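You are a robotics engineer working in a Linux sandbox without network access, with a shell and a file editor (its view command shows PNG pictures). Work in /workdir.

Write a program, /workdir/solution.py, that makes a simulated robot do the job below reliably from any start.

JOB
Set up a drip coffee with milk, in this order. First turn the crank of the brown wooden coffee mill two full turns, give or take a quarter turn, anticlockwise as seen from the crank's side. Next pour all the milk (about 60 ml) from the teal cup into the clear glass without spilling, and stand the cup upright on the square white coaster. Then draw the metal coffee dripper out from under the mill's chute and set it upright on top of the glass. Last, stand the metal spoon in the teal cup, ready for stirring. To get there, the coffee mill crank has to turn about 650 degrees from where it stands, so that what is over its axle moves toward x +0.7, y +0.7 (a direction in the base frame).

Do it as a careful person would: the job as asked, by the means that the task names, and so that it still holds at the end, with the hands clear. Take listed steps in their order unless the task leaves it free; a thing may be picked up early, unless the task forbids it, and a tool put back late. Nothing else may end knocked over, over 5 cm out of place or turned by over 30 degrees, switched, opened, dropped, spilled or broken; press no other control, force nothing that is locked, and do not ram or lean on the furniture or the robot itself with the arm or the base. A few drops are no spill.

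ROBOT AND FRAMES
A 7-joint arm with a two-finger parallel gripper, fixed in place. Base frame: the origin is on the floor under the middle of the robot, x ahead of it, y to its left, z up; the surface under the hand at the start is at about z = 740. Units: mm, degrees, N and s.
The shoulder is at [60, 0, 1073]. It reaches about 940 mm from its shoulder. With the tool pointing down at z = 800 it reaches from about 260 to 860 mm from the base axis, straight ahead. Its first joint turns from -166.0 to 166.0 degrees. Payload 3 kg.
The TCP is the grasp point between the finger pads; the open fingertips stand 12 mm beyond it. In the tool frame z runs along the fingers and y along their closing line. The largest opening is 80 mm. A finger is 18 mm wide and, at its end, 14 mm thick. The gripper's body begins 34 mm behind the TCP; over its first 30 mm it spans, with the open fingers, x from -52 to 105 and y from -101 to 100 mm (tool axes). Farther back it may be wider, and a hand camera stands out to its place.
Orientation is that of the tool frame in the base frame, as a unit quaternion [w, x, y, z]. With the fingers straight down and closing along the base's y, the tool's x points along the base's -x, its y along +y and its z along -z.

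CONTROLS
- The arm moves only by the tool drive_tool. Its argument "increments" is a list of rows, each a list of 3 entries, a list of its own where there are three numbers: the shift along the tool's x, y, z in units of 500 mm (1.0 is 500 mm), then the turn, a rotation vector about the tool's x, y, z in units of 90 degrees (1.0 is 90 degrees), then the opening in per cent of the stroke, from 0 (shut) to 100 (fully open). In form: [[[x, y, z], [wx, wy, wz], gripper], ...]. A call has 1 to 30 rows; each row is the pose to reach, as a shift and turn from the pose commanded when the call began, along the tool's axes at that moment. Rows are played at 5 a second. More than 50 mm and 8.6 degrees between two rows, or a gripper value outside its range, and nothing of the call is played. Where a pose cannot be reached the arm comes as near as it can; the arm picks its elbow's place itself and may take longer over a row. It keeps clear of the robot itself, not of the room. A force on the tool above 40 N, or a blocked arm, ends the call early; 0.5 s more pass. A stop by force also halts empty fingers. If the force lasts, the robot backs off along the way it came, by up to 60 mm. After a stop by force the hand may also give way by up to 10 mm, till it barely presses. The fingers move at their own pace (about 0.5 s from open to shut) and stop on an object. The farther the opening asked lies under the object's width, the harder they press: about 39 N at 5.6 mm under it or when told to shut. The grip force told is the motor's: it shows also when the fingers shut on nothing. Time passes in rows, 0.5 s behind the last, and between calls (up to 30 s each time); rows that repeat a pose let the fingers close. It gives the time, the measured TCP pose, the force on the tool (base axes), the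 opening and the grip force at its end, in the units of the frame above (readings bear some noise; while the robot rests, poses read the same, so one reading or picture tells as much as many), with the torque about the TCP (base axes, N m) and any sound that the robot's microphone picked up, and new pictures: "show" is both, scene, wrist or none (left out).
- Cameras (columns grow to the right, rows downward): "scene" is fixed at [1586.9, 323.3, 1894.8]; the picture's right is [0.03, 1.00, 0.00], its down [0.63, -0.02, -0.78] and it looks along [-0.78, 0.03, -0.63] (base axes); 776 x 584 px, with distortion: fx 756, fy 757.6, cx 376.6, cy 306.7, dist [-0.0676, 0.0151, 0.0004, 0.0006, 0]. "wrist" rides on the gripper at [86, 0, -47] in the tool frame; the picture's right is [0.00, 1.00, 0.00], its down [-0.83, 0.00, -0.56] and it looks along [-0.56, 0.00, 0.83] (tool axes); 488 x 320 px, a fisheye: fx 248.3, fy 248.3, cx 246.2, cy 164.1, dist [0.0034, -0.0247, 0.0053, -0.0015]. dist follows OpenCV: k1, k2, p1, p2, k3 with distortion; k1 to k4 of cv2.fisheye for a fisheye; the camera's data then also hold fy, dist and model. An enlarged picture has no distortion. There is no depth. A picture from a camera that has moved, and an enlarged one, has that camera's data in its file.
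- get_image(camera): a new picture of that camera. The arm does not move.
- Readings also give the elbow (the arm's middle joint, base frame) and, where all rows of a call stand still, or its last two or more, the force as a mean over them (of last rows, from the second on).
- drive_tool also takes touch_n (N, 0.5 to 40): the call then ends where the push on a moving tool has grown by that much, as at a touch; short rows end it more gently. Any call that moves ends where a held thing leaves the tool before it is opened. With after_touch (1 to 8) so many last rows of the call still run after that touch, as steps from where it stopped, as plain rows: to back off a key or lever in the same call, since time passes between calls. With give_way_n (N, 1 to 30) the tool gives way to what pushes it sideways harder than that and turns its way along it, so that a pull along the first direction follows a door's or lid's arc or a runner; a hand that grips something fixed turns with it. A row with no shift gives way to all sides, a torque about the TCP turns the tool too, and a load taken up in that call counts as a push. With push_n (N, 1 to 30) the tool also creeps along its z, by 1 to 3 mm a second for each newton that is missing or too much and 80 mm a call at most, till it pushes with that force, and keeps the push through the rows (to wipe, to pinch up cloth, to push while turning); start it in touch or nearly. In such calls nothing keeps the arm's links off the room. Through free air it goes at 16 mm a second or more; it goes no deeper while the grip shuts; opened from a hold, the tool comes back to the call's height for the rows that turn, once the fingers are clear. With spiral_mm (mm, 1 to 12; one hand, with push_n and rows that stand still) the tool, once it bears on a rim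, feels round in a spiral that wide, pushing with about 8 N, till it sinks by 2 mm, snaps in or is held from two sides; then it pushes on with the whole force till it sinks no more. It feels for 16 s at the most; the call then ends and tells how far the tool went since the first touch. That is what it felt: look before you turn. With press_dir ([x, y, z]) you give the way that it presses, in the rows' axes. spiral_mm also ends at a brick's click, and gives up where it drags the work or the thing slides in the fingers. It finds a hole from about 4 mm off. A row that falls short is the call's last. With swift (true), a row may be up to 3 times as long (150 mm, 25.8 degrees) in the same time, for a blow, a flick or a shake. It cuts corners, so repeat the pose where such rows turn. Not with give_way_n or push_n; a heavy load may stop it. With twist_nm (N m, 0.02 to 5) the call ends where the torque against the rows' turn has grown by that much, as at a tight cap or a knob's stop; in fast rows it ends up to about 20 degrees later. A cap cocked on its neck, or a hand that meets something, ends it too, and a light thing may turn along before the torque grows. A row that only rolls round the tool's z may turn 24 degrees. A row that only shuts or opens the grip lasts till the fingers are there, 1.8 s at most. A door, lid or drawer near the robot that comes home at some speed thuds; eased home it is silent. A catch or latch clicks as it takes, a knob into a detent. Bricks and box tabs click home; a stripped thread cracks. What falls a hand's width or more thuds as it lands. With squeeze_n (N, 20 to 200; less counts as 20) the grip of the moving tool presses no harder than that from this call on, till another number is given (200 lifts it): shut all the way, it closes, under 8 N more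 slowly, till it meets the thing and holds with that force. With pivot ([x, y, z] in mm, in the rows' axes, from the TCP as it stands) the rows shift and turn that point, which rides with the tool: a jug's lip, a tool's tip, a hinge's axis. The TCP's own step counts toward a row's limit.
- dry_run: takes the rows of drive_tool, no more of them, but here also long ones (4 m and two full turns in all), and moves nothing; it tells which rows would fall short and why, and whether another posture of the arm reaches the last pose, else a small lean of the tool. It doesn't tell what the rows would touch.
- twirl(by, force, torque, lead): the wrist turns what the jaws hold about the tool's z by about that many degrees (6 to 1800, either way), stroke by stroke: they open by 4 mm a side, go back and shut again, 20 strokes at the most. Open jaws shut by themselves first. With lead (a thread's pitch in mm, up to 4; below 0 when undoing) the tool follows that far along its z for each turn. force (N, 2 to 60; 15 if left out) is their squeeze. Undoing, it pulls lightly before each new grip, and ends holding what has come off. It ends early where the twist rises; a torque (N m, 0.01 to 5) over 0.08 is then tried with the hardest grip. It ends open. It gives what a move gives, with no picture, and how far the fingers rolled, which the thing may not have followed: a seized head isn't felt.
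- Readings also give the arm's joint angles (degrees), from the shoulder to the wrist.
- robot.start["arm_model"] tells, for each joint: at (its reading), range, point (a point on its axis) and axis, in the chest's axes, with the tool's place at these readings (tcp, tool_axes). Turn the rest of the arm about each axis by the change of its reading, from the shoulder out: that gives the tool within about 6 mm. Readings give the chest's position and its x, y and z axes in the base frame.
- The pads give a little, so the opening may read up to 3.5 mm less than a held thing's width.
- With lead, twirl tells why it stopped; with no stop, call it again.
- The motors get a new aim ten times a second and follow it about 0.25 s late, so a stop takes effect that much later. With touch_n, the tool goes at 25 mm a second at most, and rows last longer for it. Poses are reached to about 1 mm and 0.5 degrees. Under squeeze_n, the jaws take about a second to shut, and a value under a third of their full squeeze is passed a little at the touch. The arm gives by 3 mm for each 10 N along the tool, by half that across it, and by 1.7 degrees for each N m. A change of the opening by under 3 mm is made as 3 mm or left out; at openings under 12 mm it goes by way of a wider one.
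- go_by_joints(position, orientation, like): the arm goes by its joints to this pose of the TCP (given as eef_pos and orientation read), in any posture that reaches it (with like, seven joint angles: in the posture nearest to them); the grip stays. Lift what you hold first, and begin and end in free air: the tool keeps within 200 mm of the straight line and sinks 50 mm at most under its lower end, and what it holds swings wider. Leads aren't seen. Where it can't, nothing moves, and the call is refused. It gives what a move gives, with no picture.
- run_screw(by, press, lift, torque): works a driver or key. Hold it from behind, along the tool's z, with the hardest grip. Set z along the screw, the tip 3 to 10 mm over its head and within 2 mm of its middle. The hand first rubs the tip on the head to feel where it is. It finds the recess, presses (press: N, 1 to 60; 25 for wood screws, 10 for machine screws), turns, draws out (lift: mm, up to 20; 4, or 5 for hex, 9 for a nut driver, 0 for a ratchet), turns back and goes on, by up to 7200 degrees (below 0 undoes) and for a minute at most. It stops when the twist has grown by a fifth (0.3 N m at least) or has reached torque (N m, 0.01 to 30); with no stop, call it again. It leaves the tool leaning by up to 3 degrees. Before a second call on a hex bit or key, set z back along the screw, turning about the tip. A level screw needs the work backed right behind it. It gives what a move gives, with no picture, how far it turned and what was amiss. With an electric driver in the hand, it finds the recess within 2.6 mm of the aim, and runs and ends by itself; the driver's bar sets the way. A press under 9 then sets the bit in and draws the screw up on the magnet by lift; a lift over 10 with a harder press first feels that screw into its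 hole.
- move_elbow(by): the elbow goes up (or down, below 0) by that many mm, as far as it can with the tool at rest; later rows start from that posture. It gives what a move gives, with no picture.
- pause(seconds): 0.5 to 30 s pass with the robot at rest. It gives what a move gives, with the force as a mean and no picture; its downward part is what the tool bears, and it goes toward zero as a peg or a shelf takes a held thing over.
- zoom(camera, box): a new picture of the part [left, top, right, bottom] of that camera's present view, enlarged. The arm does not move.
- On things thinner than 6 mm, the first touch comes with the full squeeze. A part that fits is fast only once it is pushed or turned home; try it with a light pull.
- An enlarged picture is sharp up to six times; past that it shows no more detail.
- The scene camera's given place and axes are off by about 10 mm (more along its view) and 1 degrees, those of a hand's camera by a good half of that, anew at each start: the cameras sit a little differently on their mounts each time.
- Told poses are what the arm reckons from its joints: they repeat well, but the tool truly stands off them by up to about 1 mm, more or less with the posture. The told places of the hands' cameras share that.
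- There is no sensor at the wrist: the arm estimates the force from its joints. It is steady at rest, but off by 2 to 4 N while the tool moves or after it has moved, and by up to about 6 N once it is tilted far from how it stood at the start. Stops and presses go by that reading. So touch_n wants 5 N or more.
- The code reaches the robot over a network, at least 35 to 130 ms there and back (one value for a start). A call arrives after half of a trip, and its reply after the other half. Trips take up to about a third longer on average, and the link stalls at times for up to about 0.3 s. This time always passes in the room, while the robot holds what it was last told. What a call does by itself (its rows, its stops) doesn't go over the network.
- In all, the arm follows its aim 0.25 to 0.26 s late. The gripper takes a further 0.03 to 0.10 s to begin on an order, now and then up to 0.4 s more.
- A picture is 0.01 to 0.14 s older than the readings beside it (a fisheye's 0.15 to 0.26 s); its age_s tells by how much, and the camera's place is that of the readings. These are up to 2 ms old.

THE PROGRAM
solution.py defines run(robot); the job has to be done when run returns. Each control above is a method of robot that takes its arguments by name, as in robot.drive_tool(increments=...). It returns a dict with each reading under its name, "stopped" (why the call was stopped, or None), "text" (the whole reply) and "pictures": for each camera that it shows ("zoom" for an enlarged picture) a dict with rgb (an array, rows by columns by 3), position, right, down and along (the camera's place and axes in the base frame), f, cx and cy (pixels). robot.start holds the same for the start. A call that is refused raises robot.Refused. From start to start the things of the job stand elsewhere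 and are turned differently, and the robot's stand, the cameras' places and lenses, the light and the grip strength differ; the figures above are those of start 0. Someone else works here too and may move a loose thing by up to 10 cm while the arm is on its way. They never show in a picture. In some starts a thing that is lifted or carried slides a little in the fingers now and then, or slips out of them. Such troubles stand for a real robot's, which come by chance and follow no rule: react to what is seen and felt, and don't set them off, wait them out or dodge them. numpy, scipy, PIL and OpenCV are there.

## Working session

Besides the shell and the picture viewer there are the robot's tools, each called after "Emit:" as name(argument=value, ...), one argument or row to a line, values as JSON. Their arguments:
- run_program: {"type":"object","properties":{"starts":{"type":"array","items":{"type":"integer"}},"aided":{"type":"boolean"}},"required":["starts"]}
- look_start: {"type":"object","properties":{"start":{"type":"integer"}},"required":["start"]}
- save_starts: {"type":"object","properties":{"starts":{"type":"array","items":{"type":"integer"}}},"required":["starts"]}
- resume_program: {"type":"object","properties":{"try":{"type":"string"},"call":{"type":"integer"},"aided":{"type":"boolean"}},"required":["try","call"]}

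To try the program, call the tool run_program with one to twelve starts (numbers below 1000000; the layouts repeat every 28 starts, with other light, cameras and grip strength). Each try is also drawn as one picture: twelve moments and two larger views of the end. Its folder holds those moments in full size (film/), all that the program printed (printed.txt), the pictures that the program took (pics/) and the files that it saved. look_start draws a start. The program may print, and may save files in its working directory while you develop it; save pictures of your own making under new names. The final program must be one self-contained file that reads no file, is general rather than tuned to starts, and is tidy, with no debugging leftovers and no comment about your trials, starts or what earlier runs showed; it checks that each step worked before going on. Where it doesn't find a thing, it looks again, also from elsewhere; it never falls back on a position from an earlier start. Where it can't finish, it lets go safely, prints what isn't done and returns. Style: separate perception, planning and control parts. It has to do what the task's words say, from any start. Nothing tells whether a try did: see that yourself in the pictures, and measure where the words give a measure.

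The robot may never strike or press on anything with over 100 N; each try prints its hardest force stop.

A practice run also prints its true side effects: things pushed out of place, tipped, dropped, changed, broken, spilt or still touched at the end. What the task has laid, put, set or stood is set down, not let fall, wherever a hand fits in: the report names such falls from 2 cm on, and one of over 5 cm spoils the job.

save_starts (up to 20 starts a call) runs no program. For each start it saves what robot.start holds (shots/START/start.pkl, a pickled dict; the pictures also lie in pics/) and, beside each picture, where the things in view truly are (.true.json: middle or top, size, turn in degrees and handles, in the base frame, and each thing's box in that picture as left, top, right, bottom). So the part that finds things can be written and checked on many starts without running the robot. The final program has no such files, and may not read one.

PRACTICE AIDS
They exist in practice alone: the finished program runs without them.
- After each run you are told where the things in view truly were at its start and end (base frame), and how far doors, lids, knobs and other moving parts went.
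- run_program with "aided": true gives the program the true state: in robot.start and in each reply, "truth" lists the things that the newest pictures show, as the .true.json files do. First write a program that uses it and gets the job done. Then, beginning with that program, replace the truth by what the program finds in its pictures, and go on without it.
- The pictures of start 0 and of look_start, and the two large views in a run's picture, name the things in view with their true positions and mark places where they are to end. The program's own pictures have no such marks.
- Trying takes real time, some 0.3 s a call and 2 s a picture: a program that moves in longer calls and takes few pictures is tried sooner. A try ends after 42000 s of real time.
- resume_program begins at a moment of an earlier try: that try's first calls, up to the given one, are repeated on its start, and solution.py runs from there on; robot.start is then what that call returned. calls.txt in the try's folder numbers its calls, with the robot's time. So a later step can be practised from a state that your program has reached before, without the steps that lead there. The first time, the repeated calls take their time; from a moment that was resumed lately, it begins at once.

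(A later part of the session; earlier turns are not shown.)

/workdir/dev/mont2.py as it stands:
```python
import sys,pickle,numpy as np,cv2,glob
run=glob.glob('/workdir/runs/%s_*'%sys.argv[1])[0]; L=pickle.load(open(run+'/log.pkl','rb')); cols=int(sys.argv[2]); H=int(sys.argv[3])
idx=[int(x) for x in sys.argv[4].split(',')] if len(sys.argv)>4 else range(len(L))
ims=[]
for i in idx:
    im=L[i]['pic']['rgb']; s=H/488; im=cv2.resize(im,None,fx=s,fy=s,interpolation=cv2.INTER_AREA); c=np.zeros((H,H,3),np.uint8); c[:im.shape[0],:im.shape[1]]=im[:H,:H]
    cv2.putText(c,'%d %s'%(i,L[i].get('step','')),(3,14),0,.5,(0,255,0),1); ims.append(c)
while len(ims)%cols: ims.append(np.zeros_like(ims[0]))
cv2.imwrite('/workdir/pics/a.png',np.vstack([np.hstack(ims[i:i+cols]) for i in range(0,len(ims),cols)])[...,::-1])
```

Emit:
run_program(
  starts=[6],
  aided=true,
)

```text
start 6: the program ran to its end; ended at 383 s after 236 calls; force stops 0; side effects: none; picture: runs/011_start6/film.png
truly, at the start (base frame, mm): coffee mill crank middle [240.0, 595.0, 897.0], turned to 70.0 degrees (shut 0.0, open 360.0); tooth mug middle [520.0, 216.0, 790.0], turned -31.0 degrees; glass middle [473.0, 363.0, 788.0], turned 5.0 degrees; blank coaster middle [566.0, 501.0, 742.0], turned -143.0 degrees; coffee dripper middle [269.0, 495.0, 782.0], turned -45.0 degrees; spoon middle [410.0, 212.0, 745.0], turned -45.0 degrees; noodle pot middle [721.0, 99.0, 880.0], turned 45.0 degrees
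truly, at the end (base frame, mm): coffee mill crank middle [227.0, 585.0, 919.0], turned to 749.6 degrees (shut 0.0, open 360.0); tooth mug middle [566.0, 502.0, 794.0], turned -2.0 degrees; glass middle [473.0, 363.0, 788.0], turned 5.0 degrees; blank coaster middle [566.0, 501.0, 742.0], turned -143.0 degrees; coffee dripper middle [474.0, 364.0, 865.0], turned -81.0 degrees; spoon middle [562.0, 518.0, 816.0], turned -80.0 degrees; lime press lever middle [727.0, 628.0, 1127.0], turned to -0.0 degrees (shut 0.0, open 63.0); lime press ram middle [714.0, 615.0, 974.0], slid to -0.0 (shut 0.0, open 49.0); coffee mill hopper middle [278.0, 508.0, 930.0], turned to 0.0 degrees (shut 0.0, open 5.0); lime press middle [707.0, 608.0, 883.0], turned 135.0 degrees; coffee mill middle [280.0, 510.0, 822.0], turned -46.0 degrees; saturday lid middle [430.0, 548.0, 764.0], turned to -0.0 degrees (shut 0.0, open 95.0); friday lid middle [454.0, 572.0, 764.0], turned to -0.0 degrees (shut 0.0, open 95.0); sunday lid middle [406.0, 524.0, 764.0], turned to -0.0 degrees (shut 0.0, open 95.0); thursday lid middle [479.0, 596.0, 764.0], turned to -0.0 degrees (shut 0.0, open 95.0); wednesday lid middle [503.0, 620.0, 764.0], turned to -0.0 degrees (shut 0.0, open 95.0)
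truly, parts that move: coffee mill crank turns from 0 (shut) to 360 (open) degrees: 70 at the start, 70 to 749.6 on the way, 749.6 at the end; coffee mill hopper turns from 0 (shut) to 5 (open) degrees: 0 at the start, 0 to 0 on the way, 0 at the end; lime press lever turns from 0 (shut) to 63 (open) degrees: -0 at the start, -0 to -0 on the way, -0 at the end; sunday lid turns from 0 (shut) to 95 (open) degrees: -0 at the start, -0 to -0 on the way, -0 at the end; lime press ram slides from 0 (shut) to 49 (open) mm: -0 at the start, -0 to -0 on the way, -0 at the end; knitting machine needle five slides from 0 (shut) to 24 (open) mm: -0 at the start, -0 to -0 on the way, -0 at the end; sugar pot lid turns from 0 (shut) to 100 (open) degrees: -0 at the start, -0 to -0 on the way, -0 at the end; knitting machine needle four slides from 0 (shut) to 24 (open) mm: -0 at the start, -0 to -0 on the way, -0 at the end
. 501. 740.] moved [0. 0.] tilt 0
   in hand cup off [ 0.7 -0.2  0.3] tilt 0 w 65.8
 plan set the cup down cost 0.2 aim [-5. 52.] [ 42.  34.  10. 105. -68.  39. -72.]
   STOP stopped in row 12: the force on the tool changed by as much as was asked; the commanded pose now lies on the row's line, as far along as the tool got [562.4 502.2 828.6] wanted [563.  501.3 821. ] [ 41.  42.   8.  98. -72.  36. -70.]
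   refind cup [566. 502. 744.] moved [0.8 0. ] tilt 0
== cap_glass
 plan take the dripper cost 7.6 aim [24.  5.] [  79.   29.   -4.  159. -129.   88.    7.]
   refind dripper [267. 498. 752.] moved [3.6 0. ] tilt 0
 plan draw the dripper out cost 6.6 aim [24.  5.] [  75.   29.   -1.  159. -130.   89.    6.]
   STOP stopped in row 11: the force on the tool changed by as much as was asked; the commanded pose now lies on the row's line, as far along as the tool got [359.3 340.7 795.2] wanted [359.1 340.2 787. ] [  73.   34.   -5.  152. -136.   87.    6.]
 plan take the dripper cost 2.2 aim [16. 52.] [ 44.   4.  -5. 141. -92.  13. -69.]
   refind dripper [368. 344. 740.] moved [0.8 0. ] tilt 0
 plan bring the dripper to the glass cost 0.9 aim [16. 52.] [ 31.   4.   8. 141. -93.  14. -69.]
   refind glass [473. 363. 740.] moved [0. 0.] tilt 0
   in hand dripper off [ 1.6  0.7 -0.2] tilt 1 w 63.6
 plan set the dripper down cost 0.3 aim [16. 52.] [ 30.   4.   9. 141. -93.  14. -69.]
   STOP stopped in row 11: the force on the tool changed by as much as was asked; the commanded pose now lies on the row's line, as far along as the tool got [470.1 362.7 881.1] wanted [470.1 362.2 872. ] [  29.   16.    9.  133. -107.   16.  -57.]
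   refind dripper [474. 364. 835.] moved [1.6 0. ] tilt 0
== stand_spoon
   refind spoon [410. 212. 740.] moved [0. 0.] tilt 0
 plan take the spoon cost 9.6 aim [-85. 129.] [  3.  36.  42. 108.  25.  25. -81.]
   refind spoon [410. 212. 740.] moved [0. 0.] tilt 0
 plan bring the spoon to the cup cost 8.9 aim [-85. 129.] [  3.  36.  42. 108.  24.  25. -81.]
   refind cup [566. 502. 744.] moved [0. 0.] tilt 0
   in hand spoon off [-0.  -0.1 -3.4] tilt 3 w 9.8
 plan stand the spoon in the cup cost 4.7 aim [-85. 129.] [  4.  36.  41. 108.  26.  25. -82.]
   STOP stopped in row 11: the force on the tool changed by as much as was asked; the commanded pose now lies on the row's line, as far along as the tool got [565.  517.5 886. ] wanted [564.8 516.9 875.2] [ 10.  44.  37. 103.  24.  20. -81.]
   refind cup [566. 502. 744.] moved [0. 0.] tilt 0
```

View /workdir/runs/011_start6/film.png

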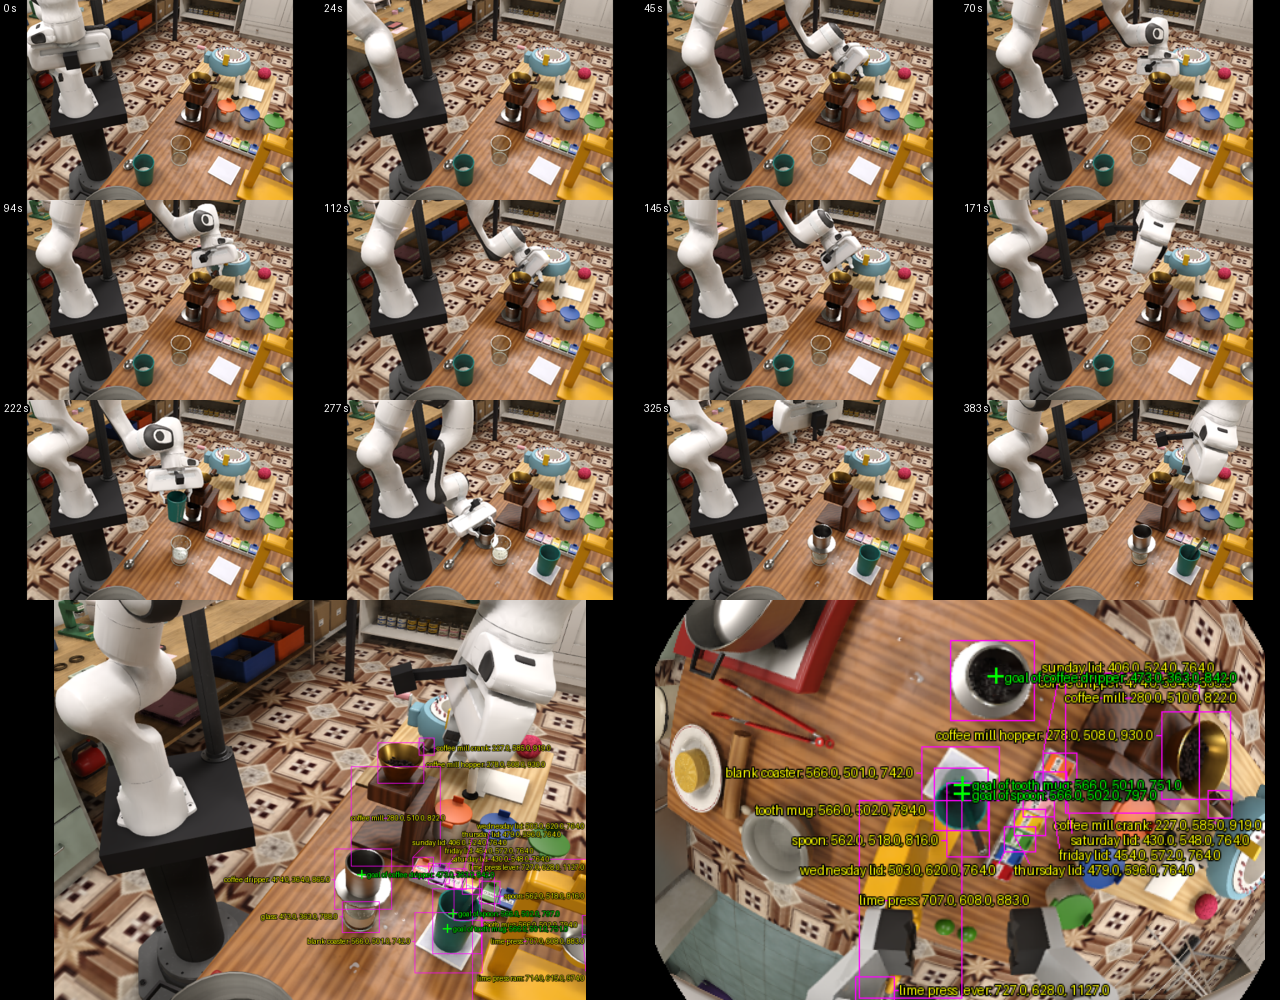

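```bash
cd /workdir; python dev/mont2.py 011 6 260; head -20 runs/011_start6/printed.txt | cut -c1-200
```

```text
== survey
== grind
mill [279. 506. 740.] -45.0 70.0
 plan take the knob cost 10.5 aim [-45.  58.] [ 88.  30.  -3. 109. -66.  57.   9.]
mill [278.2 508.1 740. ] -46.0 749.6
== pour
   refind glass [473. 363. 740.] moved [0. 0.] tilt 0
   refind cup [520. 216. 740.] moved [0. 0.] tilt 0
 plan take the cup cost 4.8 aim [ -9. 157.] [  13.   48.   20.   86.   25.  102. -144.]
   refind cup [520. 216. 740.] moved [0. 0.] tilt 0
 plan bring the cup to the glass cost 3.9 aim [ -9. 157.] [  12.   48.   21.   86.   24.  102. -144.]
   refind glass [473. 363. 740.] moved [0. 0.] tilt 0
   in hand cup off [-0.   0.5  0.1] tilt 0 w 65.8
 plan pour cost 2.5 aim [ -9. 157.] [  11.   49.   22.   86.   24.  101. -144.]
   in hand cup off [0.6 0.3 0.9] tilt 0 w 65.8
== stand_cup
 plan bring the cup to the coaster cost 1.6 aim [-5. 52.] [ 40.  34.  12. 105. -69.  40. -71.]
   refind coaster [566. 501. 740.] moved [0. 0.] tilt 0
   in hand cup off [ 0.7 -0.2  0.3] tilt 0 w 65.8
 plan set the cup down cost 0.2 aim [-5. 52.] [ 42.  34.  10. 105. -68.  39. -72.]
```

View /workdir/pics/a.png

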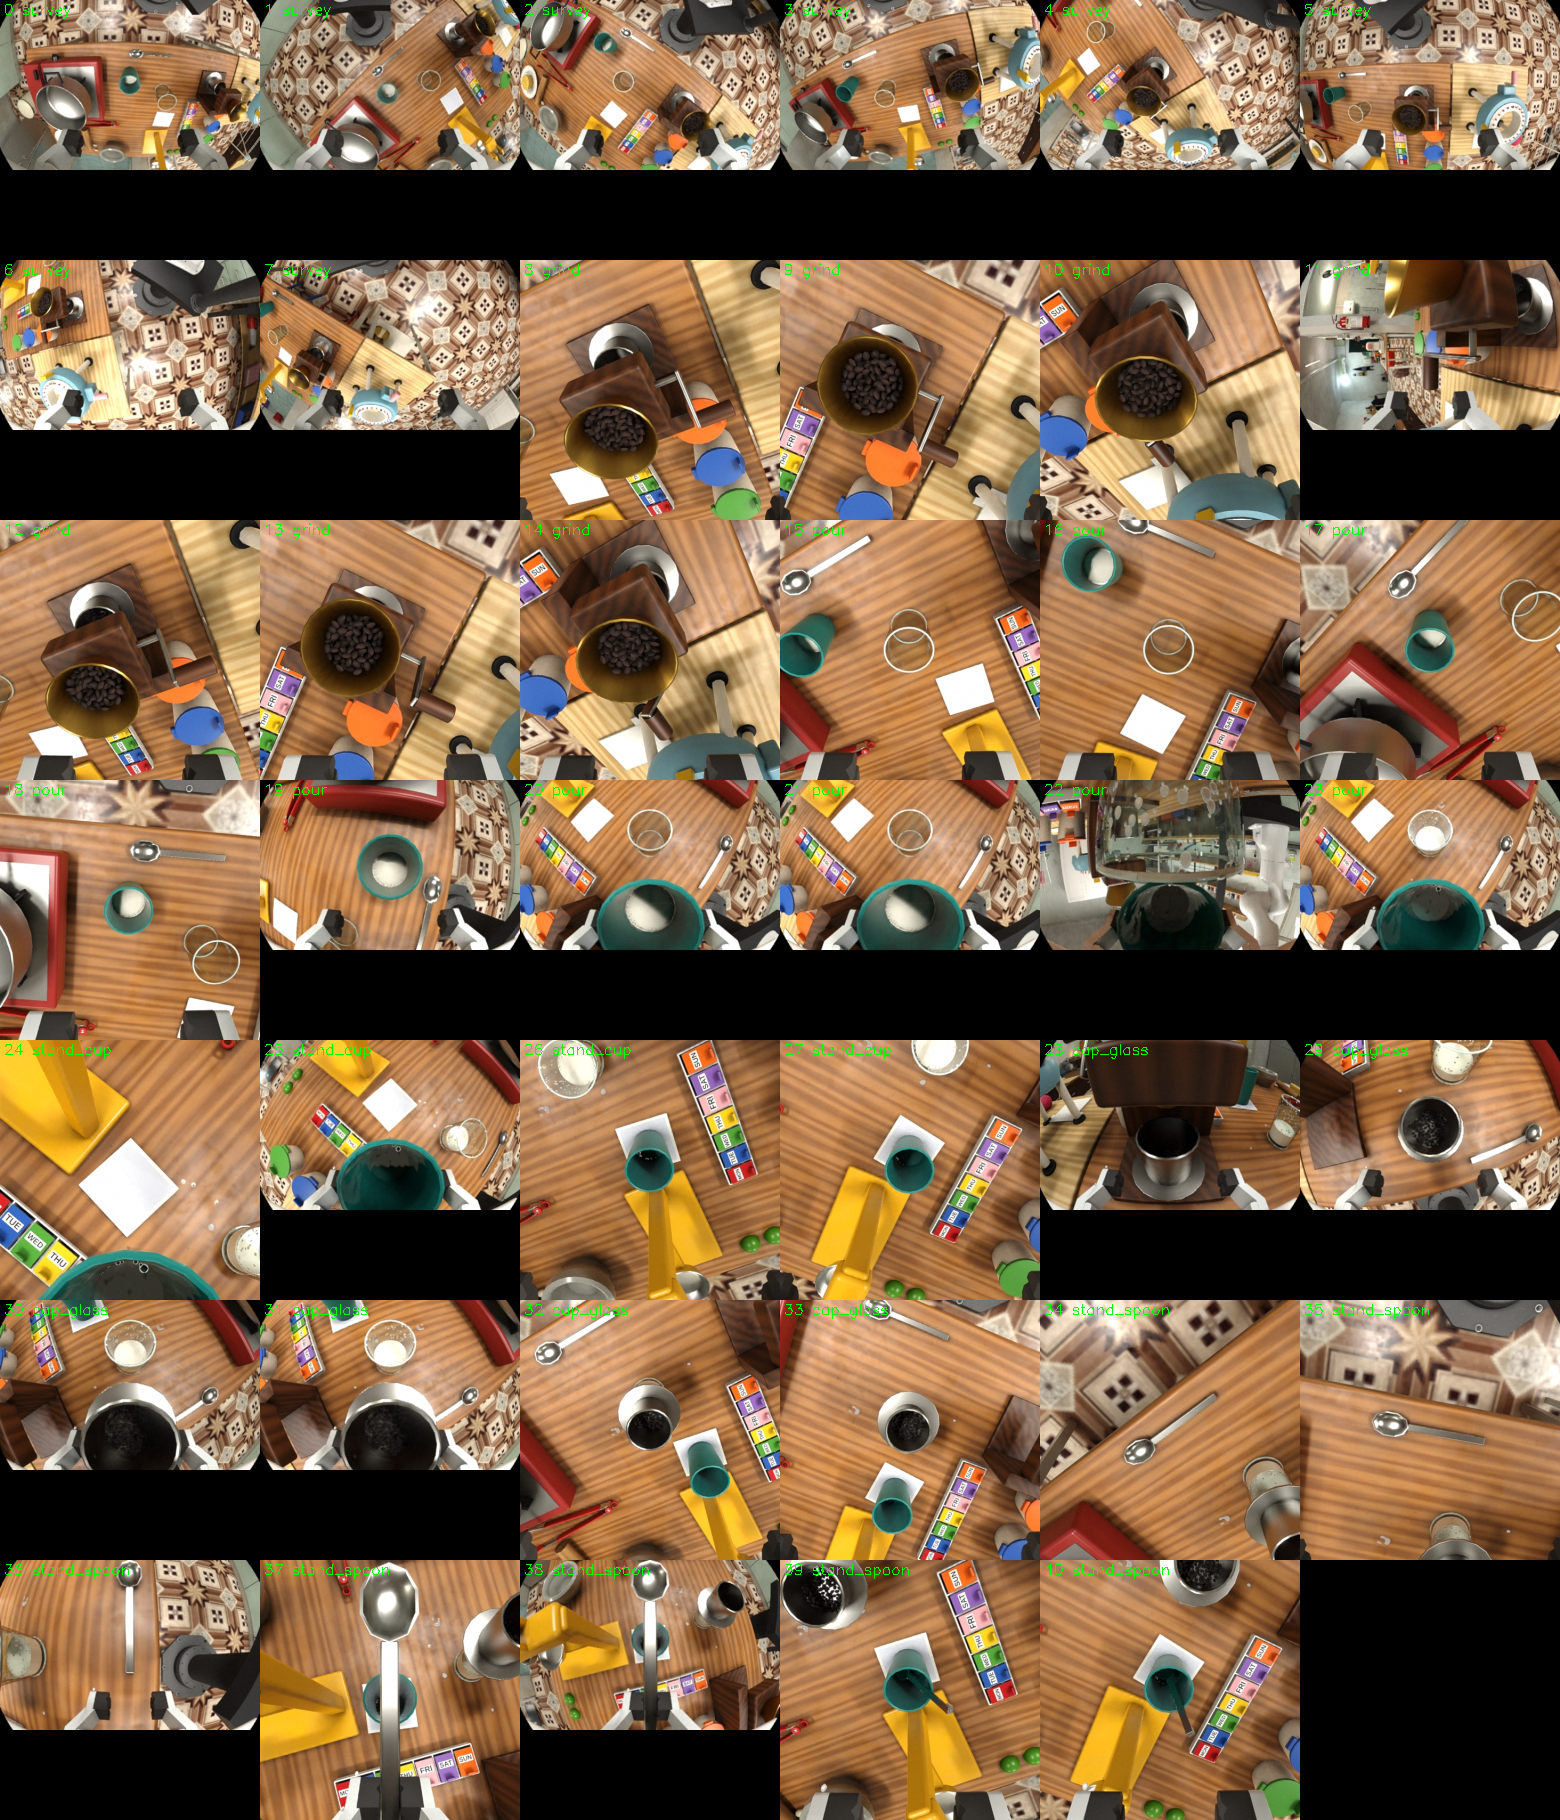

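```bash
cd /workdir && ls -la . src dev runs && wc -l src/* dev/* && cat src/a_head.py
```

```text
.:
total 88
drwxr-xr-x  8 agent agent  4096 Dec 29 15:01 .
drwxr-xr-x 22 root  root   4096 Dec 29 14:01 ..
drwxr-xr-x  2 agent agent  4096 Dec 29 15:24 dev
drwxr-xr-x  2 agent agent  4096 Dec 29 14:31 pics
drwxr-xr-x 11 agent agent  4096 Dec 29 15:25 runs
drwxr-xr-x 42 agent agent  4096 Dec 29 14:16 shots
-rw-r--r--  1 agent agent 50961 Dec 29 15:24 solution.py
drwxr-xr-x  2 agent agent  4096 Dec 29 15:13 src
drwxr-xr-x  3 agent agent  4096 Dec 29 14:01 start0
-rw-r--r--  1 agent agent   760 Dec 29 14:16 tab.py

dev:
total 200
drwxr-xr-x 2 agent agent  4096 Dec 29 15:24 .
drwxr-xr-x 8 agent agent  4096 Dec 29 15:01 ..
-rw-r--r-- 1 agent agent 82208 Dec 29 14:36 C.npy
-rw-r--r-- 1 agent agent  3265 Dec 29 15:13 aided.py
-rw-r--r-- 1 agent agent  3414 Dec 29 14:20 cam0.py
-rw-r--r-- 1 agent agent  3331 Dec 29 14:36 crank_search.py
-rw-r--r-- 1 agent agent   991 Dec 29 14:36 cs2.py
-rw-r--r-- 1 agent agent   369 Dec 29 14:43 cs3.py
-rw-r--r-- 1 agent agent  1031 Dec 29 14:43 cs4.py
-rw-r--r-- 1 agent agent   618 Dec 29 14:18 explore1.py
-rw-r--r-- 1 agent agent  1048 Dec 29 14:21 explore2.py
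-rw-r--r-- 1 agent agent  1072 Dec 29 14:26 explore3.py
-rw-r--r-- 1 agent agent  1753 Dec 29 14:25 geo1.py
-rw-r--r-- 1 agent agent   860 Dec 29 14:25 geo2.py
-rw-r--r-- 1 agent agent  1009 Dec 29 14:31 geo3.py
-rw-r--r-- 1 agent agent   906 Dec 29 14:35 geo4.py
-rw-r--r-- 1 agent agent  1139 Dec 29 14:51 geo5.py
-rw-r--r-- 1 agent agent   790 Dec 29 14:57 k1.py
-rw-r--r-- 1 agent agent  2861 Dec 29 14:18 lib0.py
-rw-r--r-- 1 agent agent  5943 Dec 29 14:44 lib1.py
-rw-r--r-- 1 agent agent   198 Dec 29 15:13 mk_aided.sh
-rw-r--r-- 1 agent agent   732 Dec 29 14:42 mont.py
-rw-r--r-- 1 agent agent   707 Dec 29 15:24 mont2.py
-rw-r--r-- 1 agent agent  1003 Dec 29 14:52 nulltest.py
-rw-r--r-- 1 agent agent  2643 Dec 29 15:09 plantest.py
-rw-r--r-- 1 agent agent  2022 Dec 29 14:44 t_crank.py
-rw-r--r-- 1 agent agent   841 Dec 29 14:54 tab2.py
-rw-r--r-- 1 agent agent   586 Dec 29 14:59 tab3.py
-rw-r--r-- 1 agent agent  1682 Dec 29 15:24 truthscene.py

runs:
total 44
drwxr-xr-x 11 agent agent 4096 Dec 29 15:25 .
drwxr-xr-x  8 agent agent 4096 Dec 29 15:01 ..
drwxr-xr-x  3 agent agent 4096 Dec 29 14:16 003_start4
drwxr-xr-x  4 agent agent 4096 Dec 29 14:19 004_start0
drwxr-xr-x  4 agent agent 4096 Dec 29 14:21 005_start6
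drwxr-xr-x  4 agent agent 4096 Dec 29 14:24 006_start6
drwxr-xr-x  4 agent agent 4096 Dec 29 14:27 007_start6
drwxr-xr-x  4 agent agent 4096 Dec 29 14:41 008_start8
drwxr-xr-x  4 agent agent 4096 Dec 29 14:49 009_start8
drwxr-xr-x  4 agent agent 4096 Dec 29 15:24 010_start6
drwxr-xr-x  4 agent agent 4096 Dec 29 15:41 011_start6

src:
total 60
drwxr-xr-x 2 agent agent  4096 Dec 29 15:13 .
drwxr-xr-x 8 agent agent  4096 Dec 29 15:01 ..
-rw-r--r-- 1 agent agent  5209 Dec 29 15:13 a_head.py
-rw-r--r-- 1 agent agent 26621 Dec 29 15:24 c_plan.py
-rw-r--r-- 1 agent agent 14118 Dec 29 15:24 d_control.py
   149 src/a_head.py
   460 src/c_plan.py
   287 src/d_control.py
   222 dev/C.npy
    63 dev/aided.py
    59 dev/cam0.py
    45 dev/crank_search.py
    17 dev/cs2.py
    11 dev/cs3.py
    19 dev/cs4.py
    12 dev/explore1.py
    15 dev/explore2.py
    20 dev/explore3.py
    32 dev/geo1.py
    13 dev/geo2.py
    17 dev/geo3.py
    16 dev/geo4.py
    20 dev/geo5.py
    16 dev/k1.py
    54 dev/lib0.py
    95 dev/lib1.py
     1 dev/mk_aided.sh
    10 dev/mont.py
     9 dev/mont2.py
    14 dev/nulltest.py
    41 dev/plantest.py
    31 dev/t_crank.py
    10 dev/tab2.py
     8 dev/tab3.py
    24 dev/truthscene.py
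  1790 total
"""Set up a drip coffee: grind, pour the milk, set the dripper on the glass, stand the spoon in the cup.

The parts are: geometry and shapes, perception, planning, control.  Units are mm and degrees,
and a pose is a 4 x 4 matrix in the base frame.
"""
from collections import namedtuple

import cv2
import numpy as np
from scipy import ndimage
from scipy.optimize import least_squares
from scipy.spatial.transform import Rotation


class Trouble(Exception):
    """A step went otherwise than planned."""


# ======================================================================================
# Geometry and shapes
# ======================================================================================

X, Y, Z = np.eye(3)


def unit(v):
    return v / np.maximum(np.linalg.norm(v, axis=-1, keepdims=True), 1e-9)


def heading(azimuth):
    a = np.radians(azimuth)
    return np.stack([np.cos(a), np.sin(a), np.zeros_like(a)], -1)


def bearing(v):
    return np.degrees(np.arctan2(v[1], v[0]))


def wrap(angle):
    return (angle + 180) % 360 - 180


def shift(v):
    pose = np.eye(4)
    pose[:3, 3] = v
    return pose


def turn(axis, angle=1.0):
    pose = np.eye(4)
    pose[:3, :3] = Rotation.from_rotvec(np.radians(angle) * np.asarray(axis, float)).as_matrix()
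    return pose


def inverse(pose):
    return np.linalg.inv(pose)


def carry(pose, points):
    """Points given in a pose's own frame, in the outer frame."""
    return points @ np.swapaxes(pose[..., :3, :3], -1, -2) + (pose[..., None, :3, 3] if pose.ndim > 2 else pose[:3, 3])


def standing(point, azimuth=0.0):
    return shift(point) @ turn(Z, azimuth)


def tool_pose(point, azimuth, pitch):
    """Fingers toward the azimuth and pitched down from level, where the camera is on top."""
    level = np.array([[0, 0, 1, 0], [0, -1, 0, 0], [1, 0, 0, 0], [0, 0, 0, 1.0]])
    return standing(point, azimuth) @ turn(Y, pitch) @ level


def aim(pose):
    """Azimuth and pitch of a tool pose."""
    return bearing(np.cross(Z, pose[:3, 1])), np.degrees(np.arctan2(-pose[2, 2], pose[2, 0]))


def apart(a, b):
    """Distance and angle between poses."""
    trace = np.einsum('...ij,...ij', a[..., :3, :3], b[..., :3, :3])
    return (np.linalg.norm(a[..., :3, 3] - b[..., :3, 3], axis=-1),
            np.degrees(np.arccos(np.clip((trace - 1) / 2, -1, 1))))


def resample(ways, step, step_angle):
    """Straight steps along ways (n ways of k poses each), without their first poses."""
    steps = []
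    for a, b in zip(np.swapaxes(ways, 0, 1)[:-1], np.swapaxes(ways, 0, 1)[1:]):
        length, angle = apart(a, b)
        count = int(np.ceil(max(length.max() / step, angle.max() / step_angle, 0.5)))
        spin = Rotation.from_matrix(np.swapaxes(a[:, :3, :3], 1, 2) @ b[:, :3, :3]).as_rotvec()
        for share in np.arange(1, count + 1) / count:
            poses = a + (b - a) * share
            poses[:, :3, :3] = a[:, :3, :3] @ Rotation.from_rotvec(spin * share).as_matrix()
            steps.append(poses)
    return np.stack(steps, 1)


# A thing's own frame has its origin under its middle, on what it stands on.  The mill's x runs
# along the axle, away from the crank, and its y toward its back; the spoon's x toward its bowl.
TABLE = 740.0
Box = namedtuple('Box', 'low high')
Drum = namedtuple('Drum', 'bottom top bottom_radius top_radius')

CUP = Drum(0, 100, 27, 35)
GLASS = Drum(0, 95, 31, 36)
DRIPPER = Drum(0, 60, 31, 32)
FLANGE = Drum(0, 3, 50, 50)
COASTER = Box((-45, -45, 0), (45, 45, 4))
HANDLE = Box((-80, -5, 0), (32, 5, 10))
BOWL = Box((32, -17, 0), (80, 17, 10))
MILL_BASE = Box((-70, -65, 0), (70, 70, 12))
MILL_BACK = Box((-70, 48, 12), (70, 70, 135))
MILL_HEAD = Box((-50, -45, 125), (50, 45, 165))
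HOPPER = Drum(165, 217, 22, 45)
CHUTE = Box((-11, -26, 105), (11, 0, 125))

# The crank's frame lies on the axle, with its z along the crank's arm.
AXLE = np.array([0, -5, 142.0])
CRANK_RADIUS = 55.0
CRANK_ARM = Box((-81, -8, -8), (-75, 8, 63))
KNOB = Box((-121, -10, 45), (-81, 10, 65))

SOLIDS = {'mill': [MILL_BASE, MILL_BACK, MILL_HEAD, HOPPER, CHUTE], 'crank': [CRANK_ARM, KNOB],
          'cup': [CUP], 'glass': [GLASS], 'dripper': [DRIPPER, FLANGE], 'coaster': [COASTER],
          'spoon': [HANDLE, BOWL]}

CAMERA_PLACE, CAMERA_TILT = np.array([86, 0, -47.0]), 34.0      # in the tool frame


def crank_pose(mill, angle):
    """The angle counts from straight up, anticlockwise as seen from the crank's side."""
    return mill @ shift(AXLE) @ turn(X, -angle)


def distance_to(solid, points):
    """Signed distance from points, given in the solid's frame, to a box or a drum."""
    if isinstance(solid, Box):
        low, high = np.float32(solid.low), np.float32(solid.high)
        out = [np.maximum(low[i] - points[..., i], points[..., i] - high[i]) for i in range(3)]
    else:
        z = points[..., 2]
        share = np.clip((z - solid.bottom) / (solid.top - solid.bottom), 0, 1)
        radius = solid.bottom_radius + share * (solid.top_radius - solid.bottom_radius)
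        out = [np.hypot(points[..., 0], points[..., 1]) - radius, np.maximum(solid.bottom - z, z - solid.top)]
    return np.sqrt(sum(np.maximum(o, 0) ** 2 for o in out)) + np.minimum(np.maximum.reduce(out), 0)
```

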